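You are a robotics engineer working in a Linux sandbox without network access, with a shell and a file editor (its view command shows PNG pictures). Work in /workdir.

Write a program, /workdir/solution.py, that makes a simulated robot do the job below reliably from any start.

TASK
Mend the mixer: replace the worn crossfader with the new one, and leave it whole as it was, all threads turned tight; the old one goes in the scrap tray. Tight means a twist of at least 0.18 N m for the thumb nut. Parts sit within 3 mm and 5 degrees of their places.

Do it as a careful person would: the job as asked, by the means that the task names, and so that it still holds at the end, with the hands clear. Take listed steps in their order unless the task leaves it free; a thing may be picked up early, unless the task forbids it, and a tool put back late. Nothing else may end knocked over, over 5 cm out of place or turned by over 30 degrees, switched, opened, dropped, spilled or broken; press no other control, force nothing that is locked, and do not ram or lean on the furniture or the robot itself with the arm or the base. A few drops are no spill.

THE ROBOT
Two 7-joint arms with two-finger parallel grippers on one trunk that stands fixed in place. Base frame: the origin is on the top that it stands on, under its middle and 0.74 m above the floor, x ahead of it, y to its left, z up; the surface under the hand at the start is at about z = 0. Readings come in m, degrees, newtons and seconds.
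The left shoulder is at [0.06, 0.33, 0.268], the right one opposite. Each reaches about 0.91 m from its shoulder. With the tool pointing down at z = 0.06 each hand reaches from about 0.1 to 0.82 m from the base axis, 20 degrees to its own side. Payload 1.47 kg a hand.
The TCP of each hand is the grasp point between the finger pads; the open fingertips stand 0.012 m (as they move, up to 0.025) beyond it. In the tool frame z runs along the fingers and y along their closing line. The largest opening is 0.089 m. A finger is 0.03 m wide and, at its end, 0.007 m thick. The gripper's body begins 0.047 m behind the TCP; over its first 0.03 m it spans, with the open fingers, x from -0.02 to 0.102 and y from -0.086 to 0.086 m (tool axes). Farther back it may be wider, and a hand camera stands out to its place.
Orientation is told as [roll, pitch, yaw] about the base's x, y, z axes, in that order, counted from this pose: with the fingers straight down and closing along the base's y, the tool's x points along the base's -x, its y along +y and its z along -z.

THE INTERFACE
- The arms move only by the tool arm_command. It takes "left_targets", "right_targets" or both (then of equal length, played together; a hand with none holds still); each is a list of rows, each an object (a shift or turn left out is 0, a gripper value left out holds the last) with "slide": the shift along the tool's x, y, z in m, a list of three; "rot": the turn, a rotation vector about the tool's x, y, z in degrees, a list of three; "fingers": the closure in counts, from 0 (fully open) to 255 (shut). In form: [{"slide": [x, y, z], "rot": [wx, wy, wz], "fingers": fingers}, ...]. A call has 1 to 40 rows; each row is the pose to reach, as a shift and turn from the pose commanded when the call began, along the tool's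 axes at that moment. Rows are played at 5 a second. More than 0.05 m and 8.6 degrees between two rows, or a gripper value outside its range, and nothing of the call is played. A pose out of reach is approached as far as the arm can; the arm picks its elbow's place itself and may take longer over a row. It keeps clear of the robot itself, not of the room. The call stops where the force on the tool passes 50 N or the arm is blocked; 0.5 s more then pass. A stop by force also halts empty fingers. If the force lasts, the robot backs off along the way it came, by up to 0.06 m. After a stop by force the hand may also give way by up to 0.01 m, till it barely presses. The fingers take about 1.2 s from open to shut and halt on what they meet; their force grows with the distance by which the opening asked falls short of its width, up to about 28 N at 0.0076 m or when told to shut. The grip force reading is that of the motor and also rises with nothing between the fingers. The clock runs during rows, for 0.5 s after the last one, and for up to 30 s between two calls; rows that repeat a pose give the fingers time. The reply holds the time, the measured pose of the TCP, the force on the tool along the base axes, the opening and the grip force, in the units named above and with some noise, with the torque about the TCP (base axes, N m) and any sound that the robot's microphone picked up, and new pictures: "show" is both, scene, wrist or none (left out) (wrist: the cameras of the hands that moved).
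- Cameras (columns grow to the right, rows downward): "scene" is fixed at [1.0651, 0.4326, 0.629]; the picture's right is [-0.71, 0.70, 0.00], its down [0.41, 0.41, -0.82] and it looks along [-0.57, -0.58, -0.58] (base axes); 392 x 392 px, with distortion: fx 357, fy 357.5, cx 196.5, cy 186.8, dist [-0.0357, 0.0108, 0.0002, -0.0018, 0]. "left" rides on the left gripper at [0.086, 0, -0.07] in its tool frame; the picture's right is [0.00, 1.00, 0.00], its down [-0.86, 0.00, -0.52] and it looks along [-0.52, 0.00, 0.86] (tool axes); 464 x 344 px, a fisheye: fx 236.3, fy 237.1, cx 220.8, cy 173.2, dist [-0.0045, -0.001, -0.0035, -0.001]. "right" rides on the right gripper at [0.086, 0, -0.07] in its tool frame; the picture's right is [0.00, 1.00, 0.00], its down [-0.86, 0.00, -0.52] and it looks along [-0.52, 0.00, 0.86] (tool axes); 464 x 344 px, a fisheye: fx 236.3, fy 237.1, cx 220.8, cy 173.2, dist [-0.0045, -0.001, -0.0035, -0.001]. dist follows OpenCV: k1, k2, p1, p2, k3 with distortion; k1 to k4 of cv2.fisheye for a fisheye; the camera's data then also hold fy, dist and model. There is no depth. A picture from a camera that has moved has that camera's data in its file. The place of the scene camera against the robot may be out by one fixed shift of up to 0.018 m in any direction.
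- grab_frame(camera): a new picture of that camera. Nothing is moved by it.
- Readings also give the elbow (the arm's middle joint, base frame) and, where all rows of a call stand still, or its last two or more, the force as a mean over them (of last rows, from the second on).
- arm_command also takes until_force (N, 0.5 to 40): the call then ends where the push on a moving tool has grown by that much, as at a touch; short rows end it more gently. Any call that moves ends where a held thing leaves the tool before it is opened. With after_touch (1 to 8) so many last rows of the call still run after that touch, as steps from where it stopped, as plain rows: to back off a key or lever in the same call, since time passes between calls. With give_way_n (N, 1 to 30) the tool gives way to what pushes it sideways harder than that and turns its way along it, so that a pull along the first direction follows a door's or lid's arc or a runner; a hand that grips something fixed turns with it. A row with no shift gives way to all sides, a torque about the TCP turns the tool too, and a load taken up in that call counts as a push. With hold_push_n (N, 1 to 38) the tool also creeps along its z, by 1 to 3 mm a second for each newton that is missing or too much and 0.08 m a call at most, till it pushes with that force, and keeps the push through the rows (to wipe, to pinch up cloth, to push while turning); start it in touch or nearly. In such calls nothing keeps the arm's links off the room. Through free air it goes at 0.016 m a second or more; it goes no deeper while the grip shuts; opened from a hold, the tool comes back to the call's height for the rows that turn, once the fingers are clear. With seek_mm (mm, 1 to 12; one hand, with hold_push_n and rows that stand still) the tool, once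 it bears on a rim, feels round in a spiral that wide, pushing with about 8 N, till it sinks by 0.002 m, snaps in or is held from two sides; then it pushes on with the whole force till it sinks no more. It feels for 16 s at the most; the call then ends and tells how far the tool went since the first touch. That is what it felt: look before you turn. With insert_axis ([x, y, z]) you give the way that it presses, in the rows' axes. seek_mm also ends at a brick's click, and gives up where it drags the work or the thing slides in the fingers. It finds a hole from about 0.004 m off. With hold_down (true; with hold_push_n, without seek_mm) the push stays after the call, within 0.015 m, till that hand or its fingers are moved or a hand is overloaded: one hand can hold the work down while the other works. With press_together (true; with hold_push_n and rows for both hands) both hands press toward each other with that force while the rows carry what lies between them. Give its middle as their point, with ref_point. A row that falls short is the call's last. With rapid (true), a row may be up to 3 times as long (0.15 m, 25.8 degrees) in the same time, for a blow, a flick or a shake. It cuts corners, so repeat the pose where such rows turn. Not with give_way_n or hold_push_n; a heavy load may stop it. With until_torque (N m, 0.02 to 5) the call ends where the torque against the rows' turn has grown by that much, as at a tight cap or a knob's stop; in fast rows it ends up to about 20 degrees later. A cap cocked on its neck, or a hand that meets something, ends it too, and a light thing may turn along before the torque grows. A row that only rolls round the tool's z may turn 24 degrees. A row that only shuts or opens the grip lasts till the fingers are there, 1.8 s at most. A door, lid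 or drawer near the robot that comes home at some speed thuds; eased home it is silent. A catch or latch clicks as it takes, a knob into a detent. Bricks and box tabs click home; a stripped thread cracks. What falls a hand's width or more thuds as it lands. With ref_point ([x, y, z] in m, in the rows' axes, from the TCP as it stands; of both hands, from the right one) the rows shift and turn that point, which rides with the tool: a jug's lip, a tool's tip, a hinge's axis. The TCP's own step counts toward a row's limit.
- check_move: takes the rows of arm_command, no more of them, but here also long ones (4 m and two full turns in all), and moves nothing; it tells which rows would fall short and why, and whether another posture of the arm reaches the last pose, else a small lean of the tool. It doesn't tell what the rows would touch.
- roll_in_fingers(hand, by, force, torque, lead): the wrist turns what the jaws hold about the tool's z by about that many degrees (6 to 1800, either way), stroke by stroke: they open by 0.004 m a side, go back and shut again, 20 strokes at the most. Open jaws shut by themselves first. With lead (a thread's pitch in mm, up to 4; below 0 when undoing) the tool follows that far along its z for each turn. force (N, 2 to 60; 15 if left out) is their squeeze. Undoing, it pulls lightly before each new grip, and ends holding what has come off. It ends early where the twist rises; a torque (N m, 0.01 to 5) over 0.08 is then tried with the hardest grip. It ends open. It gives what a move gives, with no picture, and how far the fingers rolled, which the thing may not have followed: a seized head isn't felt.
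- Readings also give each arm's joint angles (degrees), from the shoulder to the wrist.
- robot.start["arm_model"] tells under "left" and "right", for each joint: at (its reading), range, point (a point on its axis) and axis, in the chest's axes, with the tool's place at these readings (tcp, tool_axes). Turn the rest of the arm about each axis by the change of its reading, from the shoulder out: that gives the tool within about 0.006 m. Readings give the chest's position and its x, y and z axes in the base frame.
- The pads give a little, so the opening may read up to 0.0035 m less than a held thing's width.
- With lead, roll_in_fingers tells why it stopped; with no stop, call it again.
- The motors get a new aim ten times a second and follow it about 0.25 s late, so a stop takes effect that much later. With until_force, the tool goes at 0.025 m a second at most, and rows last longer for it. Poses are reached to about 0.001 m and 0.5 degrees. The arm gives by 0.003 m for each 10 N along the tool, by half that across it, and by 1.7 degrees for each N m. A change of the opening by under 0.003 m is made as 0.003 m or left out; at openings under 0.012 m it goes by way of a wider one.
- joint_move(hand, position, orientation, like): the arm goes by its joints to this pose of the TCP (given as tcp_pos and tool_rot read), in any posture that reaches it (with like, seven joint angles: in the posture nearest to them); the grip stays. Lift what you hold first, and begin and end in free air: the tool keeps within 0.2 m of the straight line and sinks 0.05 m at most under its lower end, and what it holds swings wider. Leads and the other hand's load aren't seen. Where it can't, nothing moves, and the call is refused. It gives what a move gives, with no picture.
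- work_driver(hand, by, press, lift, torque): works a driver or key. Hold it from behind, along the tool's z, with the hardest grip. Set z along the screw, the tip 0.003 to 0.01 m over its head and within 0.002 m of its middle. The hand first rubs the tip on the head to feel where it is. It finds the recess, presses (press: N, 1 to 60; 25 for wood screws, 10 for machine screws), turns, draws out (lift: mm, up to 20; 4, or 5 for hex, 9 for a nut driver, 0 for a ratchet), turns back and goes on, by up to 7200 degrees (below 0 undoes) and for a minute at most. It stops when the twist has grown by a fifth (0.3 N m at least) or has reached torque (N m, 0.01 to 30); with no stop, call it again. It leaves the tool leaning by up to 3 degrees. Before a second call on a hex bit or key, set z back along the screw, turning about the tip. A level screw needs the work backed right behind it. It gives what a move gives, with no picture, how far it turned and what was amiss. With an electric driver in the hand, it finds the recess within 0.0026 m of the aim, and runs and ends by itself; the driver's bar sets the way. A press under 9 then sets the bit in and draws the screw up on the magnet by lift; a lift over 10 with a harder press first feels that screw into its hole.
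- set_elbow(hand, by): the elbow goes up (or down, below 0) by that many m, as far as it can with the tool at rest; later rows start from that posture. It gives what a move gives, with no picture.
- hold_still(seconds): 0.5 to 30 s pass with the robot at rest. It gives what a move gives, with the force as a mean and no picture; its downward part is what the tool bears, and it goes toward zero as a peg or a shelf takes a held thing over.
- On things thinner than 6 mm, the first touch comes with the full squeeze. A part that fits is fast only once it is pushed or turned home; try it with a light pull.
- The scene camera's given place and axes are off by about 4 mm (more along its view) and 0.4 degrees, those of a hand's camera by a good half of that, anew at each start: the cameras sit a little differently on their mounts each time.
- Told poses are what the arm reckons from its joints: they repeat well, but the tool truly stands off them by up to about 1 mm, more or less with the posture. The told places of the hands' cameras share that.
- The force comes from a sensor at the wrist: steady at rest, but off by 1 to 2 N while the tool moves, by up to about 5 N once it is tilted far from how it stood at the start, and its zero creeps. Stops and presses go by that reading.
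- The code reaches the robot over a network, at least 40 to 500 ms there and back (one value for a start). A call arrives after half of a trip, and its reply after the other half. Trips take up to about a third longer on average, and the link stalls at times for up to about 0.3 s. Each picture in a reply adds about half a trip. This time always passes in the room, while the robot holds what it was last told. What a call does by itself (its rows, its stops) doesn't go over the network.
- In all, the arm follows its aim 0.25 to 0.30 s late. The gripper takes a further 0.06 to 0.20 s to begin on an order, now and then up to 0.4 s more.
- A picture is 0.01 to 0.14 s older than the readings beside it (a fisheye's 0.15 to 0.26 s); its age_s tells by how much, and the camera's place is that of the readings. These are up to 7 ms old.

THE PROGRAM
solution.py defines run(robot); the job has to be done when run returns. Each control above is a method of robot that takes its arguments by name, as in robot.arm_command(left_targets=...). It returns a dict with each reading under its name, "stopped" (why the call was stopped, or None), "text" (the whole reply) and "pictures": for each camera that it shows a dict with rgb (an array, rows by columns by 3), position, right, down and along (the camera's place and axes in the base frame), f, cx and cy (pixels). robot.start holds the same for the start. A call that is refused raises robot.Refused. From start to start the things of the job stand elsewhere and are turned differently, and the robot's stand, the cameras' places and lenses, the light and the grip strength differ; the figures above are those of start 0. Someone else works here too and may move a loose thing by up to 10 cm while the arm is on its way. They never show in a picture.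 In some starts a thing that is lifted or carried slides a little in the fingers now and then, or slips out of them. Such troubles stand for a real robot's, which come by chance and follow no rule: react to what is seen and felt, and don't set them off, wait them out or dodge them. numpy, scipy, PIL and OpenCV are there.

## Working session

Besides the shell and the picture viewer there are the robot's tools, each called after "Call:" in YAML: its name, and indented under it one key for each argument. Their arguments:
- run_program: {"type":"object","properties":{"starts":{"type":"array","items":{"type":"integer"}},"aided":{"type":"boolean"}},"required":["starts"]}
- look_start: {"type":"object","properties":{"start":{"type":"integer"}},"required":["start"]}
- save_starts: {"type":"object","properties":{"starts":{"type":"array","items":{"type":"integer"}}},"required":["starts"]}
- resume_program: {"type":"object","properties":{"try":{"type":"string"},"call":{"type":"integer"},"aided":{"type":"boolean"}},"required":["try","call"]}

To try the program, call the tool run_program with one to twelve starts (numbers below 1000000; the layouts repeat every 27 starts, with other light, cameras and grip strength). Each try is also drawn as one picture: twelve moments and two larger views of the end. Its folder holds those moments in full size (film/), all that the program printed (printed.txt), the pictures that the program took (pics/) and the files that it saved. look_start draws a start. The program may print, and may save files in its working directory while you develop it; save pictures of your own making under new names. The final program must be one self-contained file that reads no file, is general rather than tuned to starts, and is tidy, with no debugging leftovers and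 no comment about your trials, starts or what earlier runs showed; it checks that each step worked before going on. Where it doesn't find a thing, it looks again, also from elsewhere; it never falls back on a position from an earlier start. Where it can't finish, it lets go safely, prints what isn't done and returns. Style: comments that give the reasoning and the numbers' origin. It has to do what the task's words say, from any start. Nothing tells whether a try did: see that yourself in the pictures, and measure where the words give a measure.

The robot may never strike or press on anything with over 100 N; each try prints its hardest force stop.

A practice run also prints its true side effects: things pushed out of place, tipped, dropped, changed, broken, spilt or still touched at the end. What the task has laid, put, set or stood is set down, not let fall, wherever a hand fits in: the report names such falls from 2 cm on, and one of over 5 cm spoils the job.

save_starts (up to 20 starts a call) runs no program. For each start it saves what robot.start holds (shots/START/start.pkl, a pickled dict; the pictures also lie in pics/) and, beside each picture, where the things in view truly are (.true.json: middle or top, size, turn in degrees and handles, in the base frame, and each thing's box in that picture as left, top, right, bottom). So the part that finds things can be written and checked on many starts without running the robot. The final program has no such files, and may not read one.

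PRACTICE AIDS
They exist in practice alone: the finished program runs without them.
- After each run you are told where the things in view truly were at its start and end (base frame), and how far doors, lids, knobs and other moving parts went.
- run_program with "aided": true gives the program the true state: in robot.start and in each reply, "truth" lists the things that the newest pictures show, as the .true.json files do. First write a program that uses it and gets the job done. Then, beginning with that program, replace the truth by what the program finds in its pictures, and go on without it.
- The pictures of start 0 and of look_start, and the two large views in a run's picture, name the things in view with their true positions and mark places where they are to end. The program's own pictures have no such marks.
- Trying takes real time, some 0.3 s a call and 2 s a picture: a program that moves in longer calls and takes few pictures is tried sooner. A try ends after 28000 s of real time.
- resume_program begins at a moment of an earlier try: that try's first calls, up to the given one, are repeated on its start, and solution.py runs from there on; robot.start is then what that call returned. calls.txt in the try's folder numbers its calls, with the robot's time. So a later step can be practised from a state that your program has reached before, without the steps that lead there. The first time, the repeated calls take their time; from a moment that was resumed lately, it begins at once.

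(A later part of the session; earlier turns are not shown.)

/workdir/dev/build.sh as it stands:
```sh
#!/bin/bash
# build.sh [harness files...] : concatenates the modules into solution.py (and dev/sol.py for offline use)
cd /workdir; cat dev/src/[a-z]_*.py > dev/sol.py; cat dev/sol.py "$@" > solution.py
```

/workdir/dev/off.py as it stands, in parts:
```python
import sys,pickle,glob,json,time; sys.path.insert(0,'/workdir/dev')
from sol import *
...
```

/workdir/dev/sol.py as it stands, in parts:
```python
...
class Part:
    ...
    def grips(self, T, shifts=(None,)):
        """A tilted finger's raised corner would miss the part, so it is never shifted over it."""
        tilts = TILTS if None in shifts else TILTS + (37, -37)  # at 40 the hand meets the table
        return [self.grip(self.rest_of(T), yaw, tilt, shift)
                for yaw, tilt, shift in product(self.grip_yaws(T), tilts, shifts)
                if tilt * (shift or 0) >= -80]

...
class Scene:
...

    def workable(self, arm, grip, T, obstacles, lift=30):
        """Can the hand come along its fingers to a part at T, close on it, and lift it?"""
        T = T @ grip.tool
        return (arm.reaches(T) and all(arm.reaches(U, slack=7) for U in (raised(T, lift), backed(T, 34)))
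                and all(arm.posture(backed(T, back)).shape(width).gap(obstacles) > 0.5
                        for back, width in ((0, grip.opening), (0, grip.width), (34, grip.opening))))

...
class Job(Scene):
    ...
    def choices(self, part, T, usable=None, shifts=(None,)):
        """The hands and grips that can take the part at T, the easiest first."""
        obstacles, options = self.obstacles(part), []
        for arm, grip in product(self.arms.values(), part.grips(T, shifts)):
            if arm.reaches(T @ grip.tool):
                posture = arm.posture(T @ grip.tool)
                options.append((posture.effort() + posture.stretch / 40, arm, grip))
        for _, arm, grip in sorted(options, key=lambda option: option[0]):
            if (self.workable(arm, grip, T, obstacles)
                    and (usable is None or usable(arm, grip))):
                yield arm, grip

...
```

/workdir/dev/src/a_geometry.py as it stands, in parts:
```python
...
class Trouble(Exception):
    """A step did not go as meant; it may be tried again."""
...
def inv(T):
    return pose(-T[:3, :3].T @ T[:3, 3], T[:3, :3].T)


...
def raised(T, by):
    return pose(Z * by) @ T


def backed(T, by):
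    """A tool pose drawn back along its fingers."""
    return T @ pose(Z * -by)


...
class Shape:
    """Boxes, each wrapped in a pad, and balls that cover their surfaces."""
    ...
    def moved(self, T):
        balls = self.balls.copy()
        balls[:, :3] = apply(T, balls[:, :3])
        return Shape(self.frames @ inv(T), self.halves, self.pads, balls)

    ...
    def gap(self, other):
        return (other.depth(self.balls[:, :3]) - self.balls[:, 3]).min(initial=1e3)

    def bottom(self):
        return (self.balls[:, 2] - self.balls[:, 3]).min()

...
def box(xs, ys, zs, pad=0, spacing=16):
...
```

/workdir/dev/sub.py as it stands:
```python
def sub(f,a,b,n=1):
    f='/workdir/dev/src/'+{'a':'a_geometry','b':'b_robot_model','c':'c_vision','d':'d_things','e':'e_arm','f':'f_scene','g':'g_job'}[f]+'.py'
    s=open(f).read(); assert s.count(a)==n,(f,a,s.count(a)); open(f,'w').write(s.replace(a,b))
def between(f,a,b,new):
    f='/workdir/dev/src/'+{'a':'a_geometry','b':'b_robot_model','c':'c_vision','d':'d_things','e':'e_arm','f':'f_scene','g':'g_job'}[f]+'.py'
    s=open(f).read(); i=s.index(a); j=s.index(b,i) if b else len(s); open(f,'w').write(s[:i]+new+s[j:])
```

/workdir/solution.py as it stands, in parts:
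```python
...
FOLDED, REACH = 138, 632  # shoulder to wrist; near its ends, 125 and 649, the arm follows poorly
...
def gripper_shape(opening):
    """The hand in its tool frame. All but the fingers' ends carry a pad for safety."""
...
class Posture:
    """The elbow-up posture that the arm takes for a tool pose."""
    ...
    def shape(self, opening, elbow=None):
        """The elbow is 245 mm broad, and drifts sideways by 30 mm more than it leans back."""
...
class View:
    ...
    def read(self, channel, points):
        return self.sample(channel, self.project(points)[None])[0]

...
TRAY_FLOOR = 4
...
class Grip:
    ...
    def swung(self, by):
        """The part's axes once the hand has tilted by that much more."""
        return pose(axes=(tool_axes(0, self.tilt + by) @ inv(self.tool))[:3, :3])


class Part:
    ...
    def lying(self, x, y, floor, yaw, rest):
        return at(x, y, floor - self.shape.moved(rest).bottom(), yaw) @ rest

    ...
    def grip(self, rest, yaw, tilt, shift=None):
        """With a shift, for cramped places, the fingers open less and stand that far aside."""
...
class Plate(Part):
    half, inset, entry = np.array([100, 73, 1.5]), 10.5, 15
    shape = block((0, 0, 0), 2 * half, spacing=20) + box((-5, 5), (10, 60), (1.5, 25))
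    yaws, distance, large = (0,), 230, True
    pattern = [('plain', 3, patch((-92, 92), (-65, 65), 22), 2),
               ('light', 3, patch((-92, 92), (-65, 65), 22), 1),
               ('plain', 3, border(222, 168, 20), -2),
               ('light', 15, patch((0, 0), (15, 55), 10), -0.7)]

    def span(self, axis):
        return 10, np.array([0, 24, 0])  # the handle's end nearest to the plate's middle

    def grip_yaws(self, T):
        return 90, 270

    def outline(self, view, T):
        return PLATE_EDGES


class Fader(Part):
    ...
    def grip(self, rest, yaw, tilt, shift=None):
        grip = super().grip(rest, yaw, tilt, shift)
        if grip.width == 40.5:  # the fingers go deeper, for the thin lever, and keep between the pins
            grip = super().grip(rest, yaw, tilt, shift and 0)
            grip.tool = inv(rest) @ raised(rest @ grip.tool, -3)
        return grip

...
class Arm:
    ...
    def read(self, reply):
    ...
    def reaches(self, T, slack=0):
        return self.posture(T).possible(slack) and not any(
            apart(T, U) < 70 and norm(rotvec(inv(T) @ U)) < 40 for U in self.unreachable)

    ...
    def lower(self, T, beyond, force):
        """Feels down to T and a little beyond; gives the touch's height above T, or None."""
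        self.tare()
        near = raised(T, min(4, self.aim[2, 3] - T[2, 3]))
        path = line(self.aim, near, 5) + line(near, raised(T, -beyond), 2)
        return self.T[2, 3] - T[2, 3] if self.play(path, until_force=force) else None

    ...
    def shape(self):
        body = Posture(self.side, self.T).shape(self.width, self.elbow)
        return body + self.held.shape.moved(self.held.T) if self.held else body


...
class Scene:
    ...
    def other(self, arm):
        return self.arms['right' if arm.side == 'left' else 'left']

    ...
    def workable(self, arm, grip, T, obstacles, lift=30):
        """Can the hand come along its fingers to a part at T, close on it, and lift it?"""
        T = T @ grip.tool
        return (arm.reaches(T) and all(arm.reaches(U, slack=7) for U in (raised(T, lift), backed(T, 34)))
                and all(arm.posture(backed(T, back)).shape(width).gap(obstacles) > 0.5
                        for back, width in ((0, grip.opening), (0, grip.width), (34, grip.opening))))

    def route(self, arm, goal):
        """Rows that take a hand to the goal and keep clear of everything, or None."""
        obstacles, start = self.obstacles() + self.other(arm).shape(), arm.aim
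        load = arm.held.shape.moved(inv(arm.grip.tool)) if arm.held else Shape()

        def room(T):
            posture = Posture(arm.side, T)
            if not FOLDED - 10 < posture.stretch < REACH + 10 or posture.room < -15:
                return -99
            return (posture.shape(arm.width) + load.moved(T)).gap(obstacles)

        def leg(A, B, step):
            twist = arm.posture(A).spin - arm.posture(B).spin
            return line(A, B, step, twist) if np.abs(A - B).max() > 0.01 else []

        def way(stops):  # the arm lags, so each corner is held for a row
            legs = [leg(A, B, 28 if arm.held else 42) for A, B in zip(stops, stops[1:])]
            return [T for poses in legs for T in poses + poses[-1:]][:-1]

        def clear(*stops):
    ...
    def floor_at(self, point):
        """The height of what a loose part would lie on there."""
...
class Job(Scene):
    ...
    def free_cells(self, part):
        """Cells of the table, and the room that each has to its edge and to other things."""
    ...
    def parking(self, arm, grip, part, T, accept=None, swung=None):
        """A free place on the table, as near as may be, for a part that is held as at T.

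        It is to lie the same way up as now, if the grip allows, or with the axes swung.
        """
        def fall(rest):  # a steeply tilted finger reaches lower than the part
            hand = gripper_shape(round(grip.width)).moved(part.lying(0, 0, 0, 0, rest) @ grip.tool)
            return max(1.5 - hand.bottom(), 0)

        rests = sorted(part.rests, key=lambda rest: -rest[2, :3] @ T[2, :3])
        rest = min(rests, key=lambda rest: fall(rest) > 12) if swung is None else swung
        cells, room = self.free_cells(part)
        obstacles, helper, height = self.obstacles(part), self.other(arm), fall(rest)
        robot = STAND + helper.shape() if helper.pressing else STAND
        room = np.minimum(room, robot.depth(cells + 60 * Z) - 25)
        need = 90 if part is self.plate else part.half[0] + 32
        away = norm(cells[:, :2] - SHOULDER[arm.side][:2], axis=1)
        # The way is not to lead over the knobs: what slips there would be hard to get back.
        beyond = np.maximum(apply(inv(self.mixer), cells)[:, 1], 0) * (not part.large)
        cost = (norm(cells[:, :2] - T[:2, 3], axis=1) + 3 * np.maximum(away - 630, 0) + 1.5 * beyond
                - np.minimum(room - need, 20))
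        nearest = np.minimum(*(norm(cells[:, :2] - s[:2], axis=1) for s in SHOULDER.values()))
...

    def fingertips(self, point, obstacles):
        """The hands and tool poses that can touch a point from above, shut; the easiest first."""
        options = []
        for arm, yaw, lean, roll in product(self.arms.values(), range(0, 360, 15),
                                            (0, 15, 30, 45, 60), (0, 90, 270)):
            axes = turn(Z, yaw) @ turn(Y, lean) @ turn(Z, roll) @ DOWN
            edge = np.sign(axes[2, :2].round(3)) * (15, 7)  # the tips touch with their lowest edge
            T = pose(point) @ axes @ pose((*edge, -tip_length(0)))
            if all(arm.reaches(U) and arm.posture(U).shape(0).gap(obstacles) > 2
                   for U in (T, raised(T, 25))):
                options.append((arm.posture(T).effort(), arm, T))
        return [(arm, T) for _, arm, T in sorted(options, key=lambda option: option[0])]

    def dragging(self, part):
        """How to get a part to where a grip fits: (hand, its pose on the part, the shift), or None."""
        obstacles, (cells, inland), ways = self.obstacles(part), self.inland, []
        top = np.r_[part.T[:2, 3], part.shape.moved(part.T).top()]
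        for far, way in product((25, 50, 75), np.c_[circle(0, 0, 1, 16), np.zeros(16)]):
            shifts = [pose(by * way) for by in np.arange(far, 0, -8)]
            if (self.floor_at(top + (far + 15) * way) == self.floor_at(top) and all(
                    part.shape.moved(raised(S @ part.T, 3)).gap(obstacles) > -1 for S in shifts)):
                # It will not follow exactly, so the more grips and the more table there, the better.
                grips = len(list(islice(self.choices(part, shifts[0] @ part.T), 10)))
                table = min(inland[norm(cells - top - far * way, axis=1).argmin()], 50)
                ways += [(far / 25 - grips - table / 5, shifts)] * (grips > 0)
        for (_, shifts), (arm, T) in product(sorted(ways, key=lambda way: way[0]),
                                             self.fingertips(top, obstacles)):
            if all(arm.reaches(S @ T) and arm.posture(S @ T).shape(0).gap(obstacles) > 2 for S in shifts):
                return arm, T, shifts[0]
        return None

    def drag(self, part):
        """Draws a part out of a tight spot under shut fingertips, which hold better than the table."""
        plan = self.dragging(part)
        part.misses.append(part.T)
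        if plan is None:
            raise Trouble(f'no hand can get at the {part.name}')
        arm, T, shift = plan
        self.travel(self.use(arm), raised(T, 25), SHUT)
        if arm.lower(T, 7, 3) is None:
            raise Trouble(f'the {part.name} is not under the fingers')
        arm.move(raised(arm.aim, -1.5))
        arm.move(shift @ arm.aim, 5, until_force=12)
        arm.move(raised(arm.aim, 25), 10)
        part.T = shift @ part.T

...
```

```bash
cd /workdir && (OMP_NUM_THREADS=1 timeout 560 python3 dev/mock.py > /tmp/mock_before.txt 2>&1); sort -n /tmp/mock_before.txt | cut -c1-260
```

```text
0 ok 903s cpu 37 | h20s550(0,25) L|^480 h35s472(0,55) L|h35s472(0,55) L|<270> L|<270> L|L|h20s550(0,25) L Re @460,-209,89|Re L @460,-209,90|L|<270> L|<270> L|L|L|L
1 ok 834s cpu 28 | h20s597(0,25) L|^480 h35s552(0,55) L|L|<270> L|<270> L|^447 L|h20s597(0,25) L ^480|Re L @389,-280,89|L|<270> L|<270> L|L|L|L
2 ok 822s cpu 31 | h65s628(-40,-120) L|^480 h35s619(-28,55) L|L|<270> ^480 L|<270> L|L|h20s545(-85,25) L ^480|Re L @459,-209,90|L|<270> L|<270> L|L|L|L
3 ok 920s cpu 33 | h20s440(-28,25) L|^480 h35s419(-28,55) R|^480 h35s460(85,55) L|<270> R|<270> L|L|h20s440(-28,25) L ^480|R32x R8e ^480 L @530,279,89|L|<270> R|<270> L|L|R|L
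4 ok 1122s cpu 30 | ^480 h20s547(-28,25) L8|^480 h35s493(0,55) L8|L|<80> L24|<270> L|L|^480 h20s547(-28,25) L8 Re @459,-280,90|Re L8 @459,-280,90|L|<80> L24|<270> L|L|L8|L8
5 ok 873s cpu 34 | h20s554(28,25) L|h35s562(28,25) L|^480 h35s498(85,55) L|<270> L|<270> L|L|^488 h20s554(28,25) L ^460|R8x Re L @390,-279,89|L|<270> L|<270> L|L|L|L
6 ok 858s cpu 33 | h20s500(-28,25) L|^480 h35s477(-28,55) L|L|<270> R|<270> L|L|h20s500(-28,25) L ^480|R16e L @459,280,89|L|<270> R|<270> L|L|L|L
7 ok 1158s cpu 35 | h20s534(0,25) L|h35s475(-85,55) L|h35s457(0,55) L|<110> L24|<270> L|^447 L|h20s534(0,25) L Re @460,-210,89|R8e L @459,-279,89|L|<110> L24|<270> L|L|L|L
8 ok 820s cpu 31 | h20s543(-28,25) L|^480 h35s490(0,55) L|L|<270> L|<270> L|L|h20s543(-28,25) L ^480|R16e L @459,-279,90|L|<270> L|<270> L|L|L|L
9 ok 1054s cpu 32 | h20s548(-28,25) L8|h35s483(-85,55) L|^480 h20s544(0,55) L|<120> L16|<270> L|L|h20s566(-28,25) L8 ^480|R8e ^480 L8 @529,280,90|L|<120> L16|<270> L|L|L|L8
10 ok 1075s cpu 39 | ^480 h20s535(28,25) R|R|^480 h35s483(28,55) R|<270> R|<120> R24|R|^480 h20s517(28,25) R ^510|R8e Le R @530,280,240|R|<270> R|<120> R24|R|R|R
11 ok 856s cpu 37 | h20s469(-85,25) L|^480 h35s465(-85,55) L|^480 h35s536(0,55) L|<270> L|<270> L|L|^480 h20s476(-85,25) L ^480|R8e L @460,-279,89|L|<270> L|<270> L|L|L|L
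12 ok 881s cpu 34 | h20s479(-28,25) L|^480 h35s469(-28,55) L|L|<270> R|<270> L|L|h20s486(-28,25) L ^480|R16x R8e ^480 L @530,280,89|L|<270> R|<270> L|L|L|L
13 ok 858s cpu 35 | ^481 h35s561(-28,25) L|h65s471(-85,-55) L|^480 h35s581(0,55) L|<270> ^480 L|<270> L|L|h20s472(-85,25) L ^480|R8e ^480 L @670,-140,90|L|<270> L|<270> L|L|L|L
14 ok 820s cpu 34 | h20s595(-28,25) L|^480 h35s508(0,55) L|L|<270> L|<270> L|L|^490 h20s563(28,25) L ^480|R8e ^480 L @669,0,90|L|<270> L|<270> L|L|L|L
15 ok 894s cpu 34 | h20s485(-28,25) L|^480 h35s471(-28,55) L|L|<270> R|<270> L|L|h20s492(-28,25) ^493 L ^480|R16x Re L @390,-280,89|L|<270> R|<270> L|L|L|L
16 ok 816s cpu 34 | ^480 h65s541(-40,-120) L|L|L|<270> L|<270> L|L|h50s603(28,25) L ^418|Re L @460,-210,90|L|<270> L|<270> L|L|R|L
18 ok 840s cpu 33 | h20s524(-28,25) L|^480 h35s505(-28,55) L|L|<270> L|<270> L|L|h20s531(-28,25) ^482 L ^480|Le R-24 @530,-69,90|L|<270> L|<270> L|L|L|L
19 ok 1155s cpu 36 | h20s503(0,25) L|^485 h50s503(-28,25) R|h35s430(0,55) L|<120> R24|<270> L|R|h20s503(0,25) L Re @390,-279,89|Re L @390,-280,89|R|<120> R24|<270> L|L|R|L
20 ok 970s cpu 29 | ^480 h65s586(-40,-120) L|L|L|<270> L|<140> L16|L|h50s574(0,25) L|Re L @389,-280,90|L|<270> L|<140> L16|L|L|L
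21 ok 907s cpu 32 | h20s499(-28,25) L|^480 h50s522(-28,25) L|L|<270> R|<270> L|L|^480 h20s468(-85,25) L|R8x Re L @389,-279,89|L|<270> R|<270> L|L|L|L
22 ok 870s cpu 40 | h20s457(-28,25) L|^480 h35s440(-28,55) L|L|<270> R|<270> L|L|h20s457(-28,25) L|R16x Re L @460,-209,89|L|<270> R|<270> L|L|L|L
23 ok 835s cpu 30 | h20s567(28,25) L|^480 h35s520(0,55) L|L|<270> L|<270> L|L|h20s567(28,25) L|R16e L @459,-280,89|L|<270> L|<270> L|L|L|L
24 ok 993s cpu 29 | ^480 h65s583(-40,-120) L|L|L|<270> L|<130> L24|L|^480 h35s511(-85,25) L ^480|Rx R8e ^480 L @459,279,89|L|<270> L|<130> L24|L|L|L
25 ok 1171s cpu 41 | h35s241(-28,55) L|^556 h50s223(-40,-120) R|^488 ^480 h65s205(85,25) L|<270> L|<150> R-8|L|h20s400(28,25) ^484 R|L-32x L-8e ^480 R @389,209,89|L|<270> L|<150> R-8|L|R|L
26 ok 805s cpu 36 | ^480 h65s562(-40,-120) L|L|L|<270> L|<270> L|L|h50s581(28,25) L|R16e L @460,-280,90|L|<270> L|<270> L|L|L|L
```

```bash
cd /workdir && cat > /tmp/e1.py <<'E'
import sys; sys.path.insert(0,'/workdir/dev')
from sub import *
sub('f',"""        load = arm.held.shape.moved(inv(arm.grip.tool)) if arm.held else Shape()

        def room(T):
            posture = Posture(arm.side, T)
            if not FOLDED - 10 < posture.stretch < REACH + 10 or posture.room < -15:
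                return -99
""","""        load = arm.held.shape.moved(inv(arm.grip.tool)) if arm.held else Shape()
        straightest = 15 if self.walls[arm.side] < 680 else 0  # a straight wrist swings the elbow out

        def room(T):
            posture = Posture(arm.side, T)
            if (not FOLDED - 10 < posture.stretch < REACH + 10 or posture.room < -15
                    or posture.bend < straightest):
                return -99
""")
sub('f',"""        T = T @ grip.tool
        return (arm.reaches(T) and all(arm.reaches(U, slack=7) for U in (raised(T, lift), backed(T, 34)))
                and all(arm.posture(backed(T, back)).shape(width).gap(obstacles) > 0.5
""","""        T = T @ grip.tool
        return (arm.reaches(T) and all(arm.reaches(U, slack=7) for U in (raised(T, lift), backed(T, 34)))
                and all(arm.posture(backed(T, back)).shape(width).gap(obstacles) > 1.5
""")
sub('d',"box((-5, 5), (10, 60), (1.5, 25))","box((-5, 5), (10, 60), (3.5, 25), pad=2)")
sub('g',"""        It is to lie the same way up as now, if the grip allows, or with the axes swung.
        \"\"\"
        def fall(rest):  # a steeply tilted finger reaches lower than the part
            hand = gripper_shape(round(grip.width)).moved(part.lying(0, 0, 0, 0, rest) @ grip.tool)
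            return max(1.5 - hand.bottom(), 0)

        rests = sorted(part.rests, key=lambda rest: -rest[2, :3] @ T[2, :3])
        rest = min(rests, key=lambda rest: fall(rest) > 12) if swung is None else swung
        cells, room = self.free_cells(part)
        obstacles, helper, height = self.obstacles(part), self.other(arm), fall(rest)
""","""        It is to lie on the face that keeps the tool most upright, or with the axes swung.
        \"\"\"
        rest = min(part.rests, key=lambda rest: (rest @ grip.tool)[2, 2]) if swung is None else swung
        hand = gripper_shape(round(grip.width)).moved(part.lying(0, 0, 0, 0, rest) @ grip.tool)
        height = max(1.5 - hand.bottom(), 0)  # a steeply tilted finger reaches lower than the part
        cells, room = self.free_cells(part)
        obstacles, helper = self.obstacles(part), self.other(arm)
""")
sub('g',"""        for (_, shifts), (arm, T) in product(sorted(ways, key=lambda way: way[0]),
                                             self.fingertips(top, obstacles)):
            if all(arm.reaches(S @ T) and arm.posture(S @ T).shape(0).gap(obstacles) > 2 for S in shifts):
                return arm, T, shifts[0]
""","""        for (_, shifts), (arm, T) in product(sorted(ways, key=lambda way: way[0]),
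                                             self.fingertips(top, obstacles)):
            if all(self.touchable(arm, S @ T, obstacles) for S in shifts):
                return arm, T, shifts[0]
""")
sub('g',"""    def fingertips(self, point, obstacles):""","""    def touchable(self, arm, T, obstacles):
        return arm.reaches(T) and arm.posture(T).shape(0).gap(obstacles) > 2

    def fingertips(self, point, obstacles):""")
sub('g',"""            if all(arm.reaches(U) and arm.posture(U).shape(0).gap(obstacles) > 2
                   for U in (T, raised(T, 25))):
""","""            if all(self.touchable(arm, U, obstacles) for U in (T, raised(T, 25))):
""")
sub('g',"""        plan = self.dragging(part)
        part.misses.append(part.T)
""","""        in_tray = self.floor_at(part.T[:3, 3]) == TRAY_FLOOR  # the tray would come along
        plan = None if in_tray else self.dragging(part)
        part.misses.append(part.T)
""")
sub('g',"""        if arm.lower(T, 7, 3) is None:
            raise Trouble(f'the {part.name} is not under the fingers')
""","""        met = arm.lower(T, 7, 3)
        if met is None or met > 5:
            raise Trouble(f'the {part.name} is not under the fingers')
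""")
E
python3 /tmp/e1.py && grep -n "def box" -A14 dev/src/a_geometry.py && grep -n "def bottom" -A6 dev/src/a_geometry.py && dev/build.sh && awk 'length>105{print FILENAME": "FNR}' solution.py; cat dev/off.py | head -20
```

```text
141:def box(xs, ys, zs, pad=0, spacing=16):
142-    low, high = np.sort([xs, ys, zs], axis=1).T
143-    ticks = [np.linspace(a, b, int(np.ceil((b - a) / spacing)) + 1) for a, b in zip(low, high)]
144-    points = np.array(list(product(*ticks)))
145-    points = points[((points == low) | (points == high)).any(1)]
146-    return Shape(pose(-(low + high) / 2), (high - low) / 2, [pad],
147-                 np.c_[points, np.full(len(points), pad)])
148-
149-
150-def block(centre, size, **options):
151-    return box(*[(c - s / 2, c + s / 2) for c, s in zip(centre, size)], **options)
152-
153-
154-def rod(a, b, radius):
155-    a, b = np.asarray(a, float), np.asarray(b, float)
121:    def bottom(self):
122-        return (self.balls[:, 2] - self.balls[:, 3]).min()
123-
124-    def top(self):
125-        return (self.balls[:, 2] + self.balls[:, 3]).max()
126-
127-    def hides(self, eye, points, grow=0):
import sys,pickle,glob,json,time; sys.path.insert(0,'/workdir/dev')
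from sol import *
from layouts import layout
def save(ims,out='/workdir/v/a.png',cols=2):
    h=max(i.shape[0] for i in ims); w=max(i.shape[1] for i in ims)
    W=np.zeros((h*((len(ims)+cols-1)//cols),w*cols,3),np.uint8)
    for k,i in enumerate(ims):
        if i.ndim==2: i=np.dstack([np.uint8(255*np.clip(i,0,1))]*3)
        W[(k//cols)*h:(k//cols)*h+i.shape[0],(k%cols)*w:(k%cols)*w+i.shape[1]]=i
    cv2.imwrite(out,W[...,::-1])
def logs(run): return {e['tag']:e for e in pickle.load(open(f'/workdir/runs/{run}_start0/log.pkl','rb'))}
def tool(r,h): return pose(np.multiply(r[h+'_tcp_pos'],1000),Rotation.from_euler('xyz',r[h+'_tool_rot'],degrees=True).as_matrix())@DOWN
def screen(r): return union(Posture(h,tool(r,h)).shape(r[h+"_gripper_width"]*1000,np.multiply(r[h+"_elbow"],1000)) for h in SHOULDER)
def start_views(s):
    st=pickle.load(open(f'/workdir/shots/{s}/start.pkl','rb'))
    return st,[View(p,np.eye(4),table_tint(p['rgb']),screen(st)) for p in st['pictures'].values()]
def tpose(t): return at(*np.multiply(t['centre'][:2],1000),0,t['yaw'])
def big(v,sc=2,g=.7): return cv2.resize((255*(v.rgb/255.)**g).astype(np.uint8),None,fx=sc,fy=sc,interpolation=cv2.INTER_CUBIC)
def dots(im,v,P,sc=2,col=(255,0,255),r=18):
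    for u,w in v.project(np.array(P)):
```

```bash
cd /workdir && (OMP_NUM_THREADS=1 timeout 575 python3 dev/mock.py > /tmp/mock_after.txt 2>&1); diff <(sort -n /tmp/mock_before.txt | sed 's/cpu [0-9]*//') <(sort -n /tmp/mock_after.txt | sed 's/cpu [0-9]*//') | cut -c1-260; wc -l /tmp/mock_after.txt
```

```text
2,3c2,3
< 1 ok 834s  | h20s597(0,25) L|^480 h35s552(0,55) L|L|<270> L|<270> L|^447 L|h20s597(0,25) L ^480|Re L @389,-280,89|L|<270> L|<270> L|L|L|L
< 2 ok 822s  | h65s628(-40,-120) L|^480 h35s619(-28,55) L|L|<270> ^480 L|<270> L|L|h20s545(-85,25) L ^480|Re L @459,-209,90|L|<270> L|<270> L|L|L|L
---
> 1 ok 835s  | h20s597(0,25) L|^480 h35s552(0,55) L|L|<270> L|<270> L|^447 L|h20s597(0,25) L ^480|Re L @389,-280,89|L|<270> L|<270> L|L|L|L
> 2 ok 842s  | h65s628(-40,-120) L|^480 h35s619(-28,55) L|L|<270> ^480 L|<270> L|L|h20s545(-85,25) L ^480|Rx Re L @459,-209,90|L|<270> L|<270> L|L|L|L
6c6
< 5 ok 873s  | h20s554(28,25) L|h35s562(28,25) L|^480 h35s498(85,55) L|<270> L|<270> L|L|^488 h20s554(28,25) L ^460|R8x Re L @390,-279,89|L|<270> L|<270> L|L|L|L
---
> 5 ok 874s  | h20s554(28,25) L|h35s562(28,25) L|^480 h35s498(85,55) L|<270> L|<270> L|L|^488 h20s554(28,25) L ^460|R8x R8e L @390,-279,89|L|<270> L|<270> L|L|L|L
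8c8
< 7 ok 1158s  | h20s534(0,25) L|h35s475(-85,55) L|h35s457(0,55) L|<110> L24|<270> L|^447 L|h20s534(0,25) L Re @460,-210,89|R8e L @459,-279,89|L|<110> L24|<270> L|L|L|L
---
> 7 ok 1153s  | h20s534(0,25) L|h35s475(-85,55) L|h35s457(0,55) L|<110> L24|<270> L|L|h20s534(0,25) L Re @460,-210,89|R8e L @459,-279,89|L|<110> L24|<270> L|L|L|L
10,11c10,11
< 9 ok 1054s  | h20s548(-28,25) L8|h35s483(-85,55) L|^480 h20s544(0,55) L|<120> L16|<270> L|L|h20s566(-28,25) L8 ^480|R8e ^480 L8 @529,280,90|L|<120> L16|<270> L|L|L|L8
< 10 ok 1075s  | ^480 h20s535(28,25) R|R|^480 h35s483(28,55) R|<270> R|<120> R24|R|^480 h20s517(28,25) R ^510|R8e Le R @530,280,240|R|<270> R|<120> R24|R|R|R
---
> 9 ok 1055s  | h20s548(-28,25) L8|h35s483(-85,55) L|^480 h20s544(0,55) L|<120> L16|<270> L|L|h20s566(-28,25) L8 ^480|R8e ^480 L8 @529,280,90|L|<120> L16|<270> L|L|L|L8
> 10 ok 1076s  | ^480 h20s535(28,25) R|R|^480 h35s483(28,55) R|<270> R|<120> R24|R|^480 h20s517(28,25) R ^510|R8e Le R @530,280,240|R|<270> R|<120> R24|R|R|R
13,17c13,17
< 12 ok 881s  | h20s479(-28,25) L|^480 h35s469(-28,55) L|L|<270> R|<270> L|L|h20s486(-28,25) L ^480|R16x R8e ^480 L @530,280,89|L|<270> R|<270> L|L|L|L
< 13 ok 858s  | ^481 h35s561(-28,25) L|h65s471(-85,-55) L|^480 h35s581(0,55) L|<270> ^480 L|<270> L|L|h20s472(-85,25) L ^480|R8e ^480 L @670,-140,90|L|<270> L|<270> L|L|L|L
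< 14 ok 820s  | h20s595(-28,25) L|^480 h35s508(0,55) L|L|<270> L|<270> L|L|^490 h20s563(28,25) L ^480|R8e ^480 L @669,0,90|L|<270> L|<270> L|L|L|L
< 15 ok 894s  | h20s485(-28,25) L|^480 h35s471(-28,55) L|L|<270> R|<270> L|L|h20s492(-28,25) ^493 L ^480|R16x Re L @390,-280,89|L|<270> R|<270> L|L|L|L
< 16 ok 816s  | ^480 h65s541(-40,-120) L|L|L|<270> L|<270> L|L|h50s603(28,25) L ^418|Re L @460,-210,90|L|<270> L|<270> L|L|R|L
---
> 12 ok 889s  | h20s479(-28,25) L|^480 h35s469(-28,55) L|L|<270> R|<270> L|L|h20s486(-28,25) L ^480|R16x R8e ^480 L @530,280,89|L|<270> R|<270> L|L|L|L
> 13 ok 860s  | ^481 h35s561(-28,25) L|h65s471(-85,-55) L|^480 h35s581(0,55) L|<270> ^480 L|<270> L|L|h20s472(-85,25) L ^480|R8e ^480 L @670,-140,89|L|<270> L|<270> L|L|L|L
> 14 ok 821s  | h20s595(-28,25) L|^480 h35s508(0,55) L|L|<270> L|<270> L|L|^490 h20s563(28,25) L ^480|R8e ^480 L @669,0,90|L|<270> L|<270> L|L|L|L
> 15 ok 902s  | h20s485(-28,25) L|^480 h35s471(-28,55) L|L|<270> R|<270> L|L|h20s492(-28,25) ^493 L ^480|R16x Re L @390,-279,89|L|<270> R|<270> L|L|L|L
> 16 ok 816s  | ^480 h65s541(-40,-120) L|L|L|<270> L|<270> L|L|h50s603(28,25) L ^418|Re L @460,-209,90|L|<270> L|<270> L|L|R|L
19,21c19,21
< 19 ok 1155s  | h20s503(0,25) L|^485 h50s503(-28,25) R|h35s430(0,55) L|<120> R24|<270> L|R|h20s503(0,25) L Re @390,-279,89|Re L @390,-280,89|R|<120> R24|<270> L|L|R|L
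< 20 ok 970s  | ^480 h65s586(-40,-120) L|L|L|<270> L|<140> L16|L|h50s574(0,25) L|Re L @389,-280,90|L|<270> L|<140> L16|L|L|L
< 21 ok 907s  | h20s499(-28,25) L|^480 h50s522(-28,25) L|L|<270> R|<270> L|L|^480 h20s468(-85,25) L|R8x Re L @389,-279,89|L|<270> R|<270> L|L|L|L
---
> 19 ok 1157s  | h20s503(0,25) L|^485 h50s503(-28,25) R|h35s430(0,55) L|<120> R24|<270> L|R|h20s503(0,25) L Re @390,-279,90|Re L @390,-279,90|R|<120> R24|<270> L|L|R|L
> 20 ok 971s  | ^480 h65s586(-40,-120) L|L|L|<270> L|<140> L16|L|h50s574(0,25) L|Re L @389,-280,90|L|<270> L|<140> L16|L|L|L
> 21 ok 908s  | h20s499(-28,25) L|^480 h50s522(-28,25) L|L|<270> R|<270> L|L|^480 h20s468(-85,25) L|R8x Re L @389,-279,89|L|<270> R|<270> L|L|L|L
23,25c23,25
< 23 ok 835s  | h20s567(28,25) L|^480 h35s520(0,55) L|L|<270> L|<270> L|L|h20s567(28,25) L|R16e L @459,-280,89|L|<270> L|<270> L|L|L|L
< 24 ok 993s  | ^480 h65s583(-40,-120) L|L|L|<270> L|<130> L24|L|^480 h35s511(-85,25) L ^480|Rx R8e ^480 L @459,279,89|L|<270> L|<130> L24|L|L|L
< 25 ok 1171s  | h35s241(-28,55) L|^556 h50s223(-40,-120) R|^488 ^480 h65s205(85,25) L|<270> L|<150> R-8|L|h20s400(28,25) ^484 R|L-32x L-8e ^480 R @389,209,89|L|<270> L|<150> R-8|L|R|L
---
> 23 ok 836s  | h20s567(28,25) L|^480 h35s520(0,55) L|L|<270> L|<270> L|L|h20s567(28,25) L|R16e L @459,-280,89|L|<270> L|<270> L|L|L|L
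> 24 ok 992s  | ^480 h65s583(-40,-120) L|L|L|<270> L|<130> L24|L|^480 h35s511(-85,25) L ^480|Rx R8e ^480 L @459,279,89|L|<270> L|<130> L24|L|L|L
> 25 ok 1155s  | h35s241(-28,55) L|^556 h50s223(-40,-120) R|^488 ^480 h65s205(85,25) L|<270> L|<170> R-16|L|h20s400(28,25) ^484 R|L-32x L8e ^460 R @320,140,130|L|<270> L|<170> ^480 R-16|^446 L|R|L
26 /tmp/mock_after.txt
```

```bash
cd /workdir && cat > /tmp/e2.py <<'E'
import sys; sys.path.insert(0,'/workdir/dev')
from sub import *
sub('f',"def workable(self, arm, grip, T, obstacles, lift=30):","def workable(self, arm, grip, T, obstacles, lift=30, margin=0.5):")
sub('f',".shape(width).gap(obstacles) > 1.5\n",".shape(width).gap(obstacles) > margin\n")
sub('g',"""        obstacles, options = self.obstacles(part), []
        for arm, grip in product(self.arms.values(), part.grips(T, shifts)):""","""        obstacles, options = self.obstacles(part), []
        margin = 0.5 if part.fitted or part.large else 1.5  # a small outline gives a less sure place
        for arm, grip in product(self.arms.values(), part.grips(T, shifts)):""")
sub('g',"if (self.workable(arm, grip, T, obstacles)\n","if (self.workable(arm, grip, T, obstacles, margin=margin)\n")
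E
python3 /tmp/e2.py && dev/build.sh && (OMP_NUM_THREADS=1 timeout 575 python3 dev/mock.py 2 5 7 25 12 15 0 4 > /tmp/mock_after.txt 2>&1); for n in 0 2 4 5 7 12 15 25; do grep "^$n " /tmp/mock_before.txt /tmp/mock_after.txt -h | cut -c1-250; done
```

```text
0 ok 903s cpu 37 | h20s550(0,25) L|^480 h35s472(0,55) L|h35s472(0,55) L|<270> L|<270> L|L|h20s550(0,25) L Re @460,-209,89|Re L @460,-209,90|L|<270> L|<270> L|L|L|L
0 ok 903s cpu 39 | h20s550(0,25) L|^480 h35s472(0,55) L|h35s472(0,55) L|<270> L|<270> L|L|h20s550(0,25) L Re @460,-209,89|Re L @460,-209,90|L|<270> L|<270> L|L|L|L
2 ok 822s cpu 31 | h65s628(-40,-120) L|^480 h35s619(-28,55) L|L|<270> ^480 L|<270> L|L|h20s545(-85,25) L ^480|Re L @459,-209,90|L|<270> L|<270> L|L|L|L
2 ok 822s cpu 33 | h65s628(-40,-120) L|^480 h35s619(-28,55) L|L|<270> ^480 L|<270> L|L|h20s545(-85,25) L ^480|Re L @459,-209,90|L|<270> L|<270> L|L|L|L
4 ok 1122s cpu 30 | ^480 h20s547(-28,25) L8|^480 h35s493(0,55) L8|L|<80> L24|<270> L|L|^480 h20s547(-28,25) L8 Re @459,-280,90|Re L8 @459,-280,90|L|<80> L24|<270> L|L|L8|L8
4 ok 1122s cpu 30 | ^480 h20s547(-28,25) L8|^480 h35s493(0,55) L8|L|<80> L24|<270> L|L|^480 h20s547(-28,25) L8 Re @459,-280,90|Re L8 @459,-280,90|L|<80> L24|<270> L|L|L8|L8
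5 ok 873s cpu 34 | h20s554(28,25) L|h35s562(28,25) L|^480 h35s498(85,55) L|<270> L|<270> L|L|^488 h20s554(28,25) L ^460|R8x Re L @390,-279,89|L|<270> L|<270> L|L|L|L
5 ok 888s cpu 36 | h20s554(28,25) L|h35s562(28,25) L|^480 h35s498(85,55) L|<270> L|<270> L|L|^488 h20s554(28,25) L ^460|R8x Re L @390,-279,89|L|<270> L8 L|<270> L|L|L|L
7 ok 1158s cpu 35 | h20s534(0,25) L|h35s475(-85,55) L|h35s457(0,55) L|<110> L24|<270> L|^447 L|h20s534(0,25) L Re @460,-210,89|R8e L @459,-279,89|L|<110> L24|<270> L|L|L|L
7 ok 1153s cpu 33 | h20s534(0,25) L|h35s475(-85,55) L|h35s457(0,55) L|<110> L24|<270> L|L|h20s534(0,25) L Re @460,-210,89|R8e L @459,-279,89|L|<110> L24|<270> L|L|L|L
12 ok 881s cpu 34 | h20s479(-28,25) L|^480 h35s469(-28,55) L|L|<270> R|<270> L|L|h20s486(-28,25) L ^480|R16x R8e ^480 L @530,280,89|L|<270> R|<270> L|L|L|L
12 ok 882s cpu 35 | h20s479(-28,25) L|^480 h35s469(-28,55) L|L|<270> R|<270> L|L|h20s486(-28,25) L ^480|R16x R8e ^480 L @530,280,89|L|<270> R|<270> L|L|L|L
15 ok 894s cpu 34 | h20s485(-28,25) L|^480 h35s471(-28,55) L|L|<270> R|<270> L|L|h20s492(-28,25) ^493 L ^480|R16x Re L @390,-280,89|L|<270> R|<270> L|L|L|L
15 ok 894s cpu 35 | h20s485(-28,25) L|^480 h35s471(-28,55) L|L|<270> R|<270> L|L|h20s492(-28,25) ^493 L ^480|R16x Re L @390,-280,89|L|<270> R|<270> L|L|L|L
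25 ok 1171s cpu 41 | h35s241(-28,55) L|^556 h50s223(-40,-120) R|^488 ^480 h65s205(85,25) L|<270> L|<150> R-8|L|h20s400(28,25) ^484 R|L-32x L-8e ^480 R @389,209,89|L|<270> L|<150> R-8|L|R|L
25 ok 1171s cpu 45 | h35s241(-28,55) L|^556 h50s223(-40,-120) R|^488 ^480 h65s205(85,25) L|<270> L|<150> R-8|L|h20s400(28,25) ^484 R|L-32x L-8e ^480 R @389,209,89|L|<270> L|<150> R-8|L|R|L
```

```bash
cd /workdir && dev/build.sh && awk 'length>105{print FILENAME": "FNR}' solution.py; python3 -m pyflakes solution.py 2>&1 | head; python3 -c "import ast;ast.parse(open('solution.py').read())" && cp solution.py dev/bak/final_c.py && cp -r dev/src dev/bak/src047
```

```text
python3.13: No module named pyflakes
```

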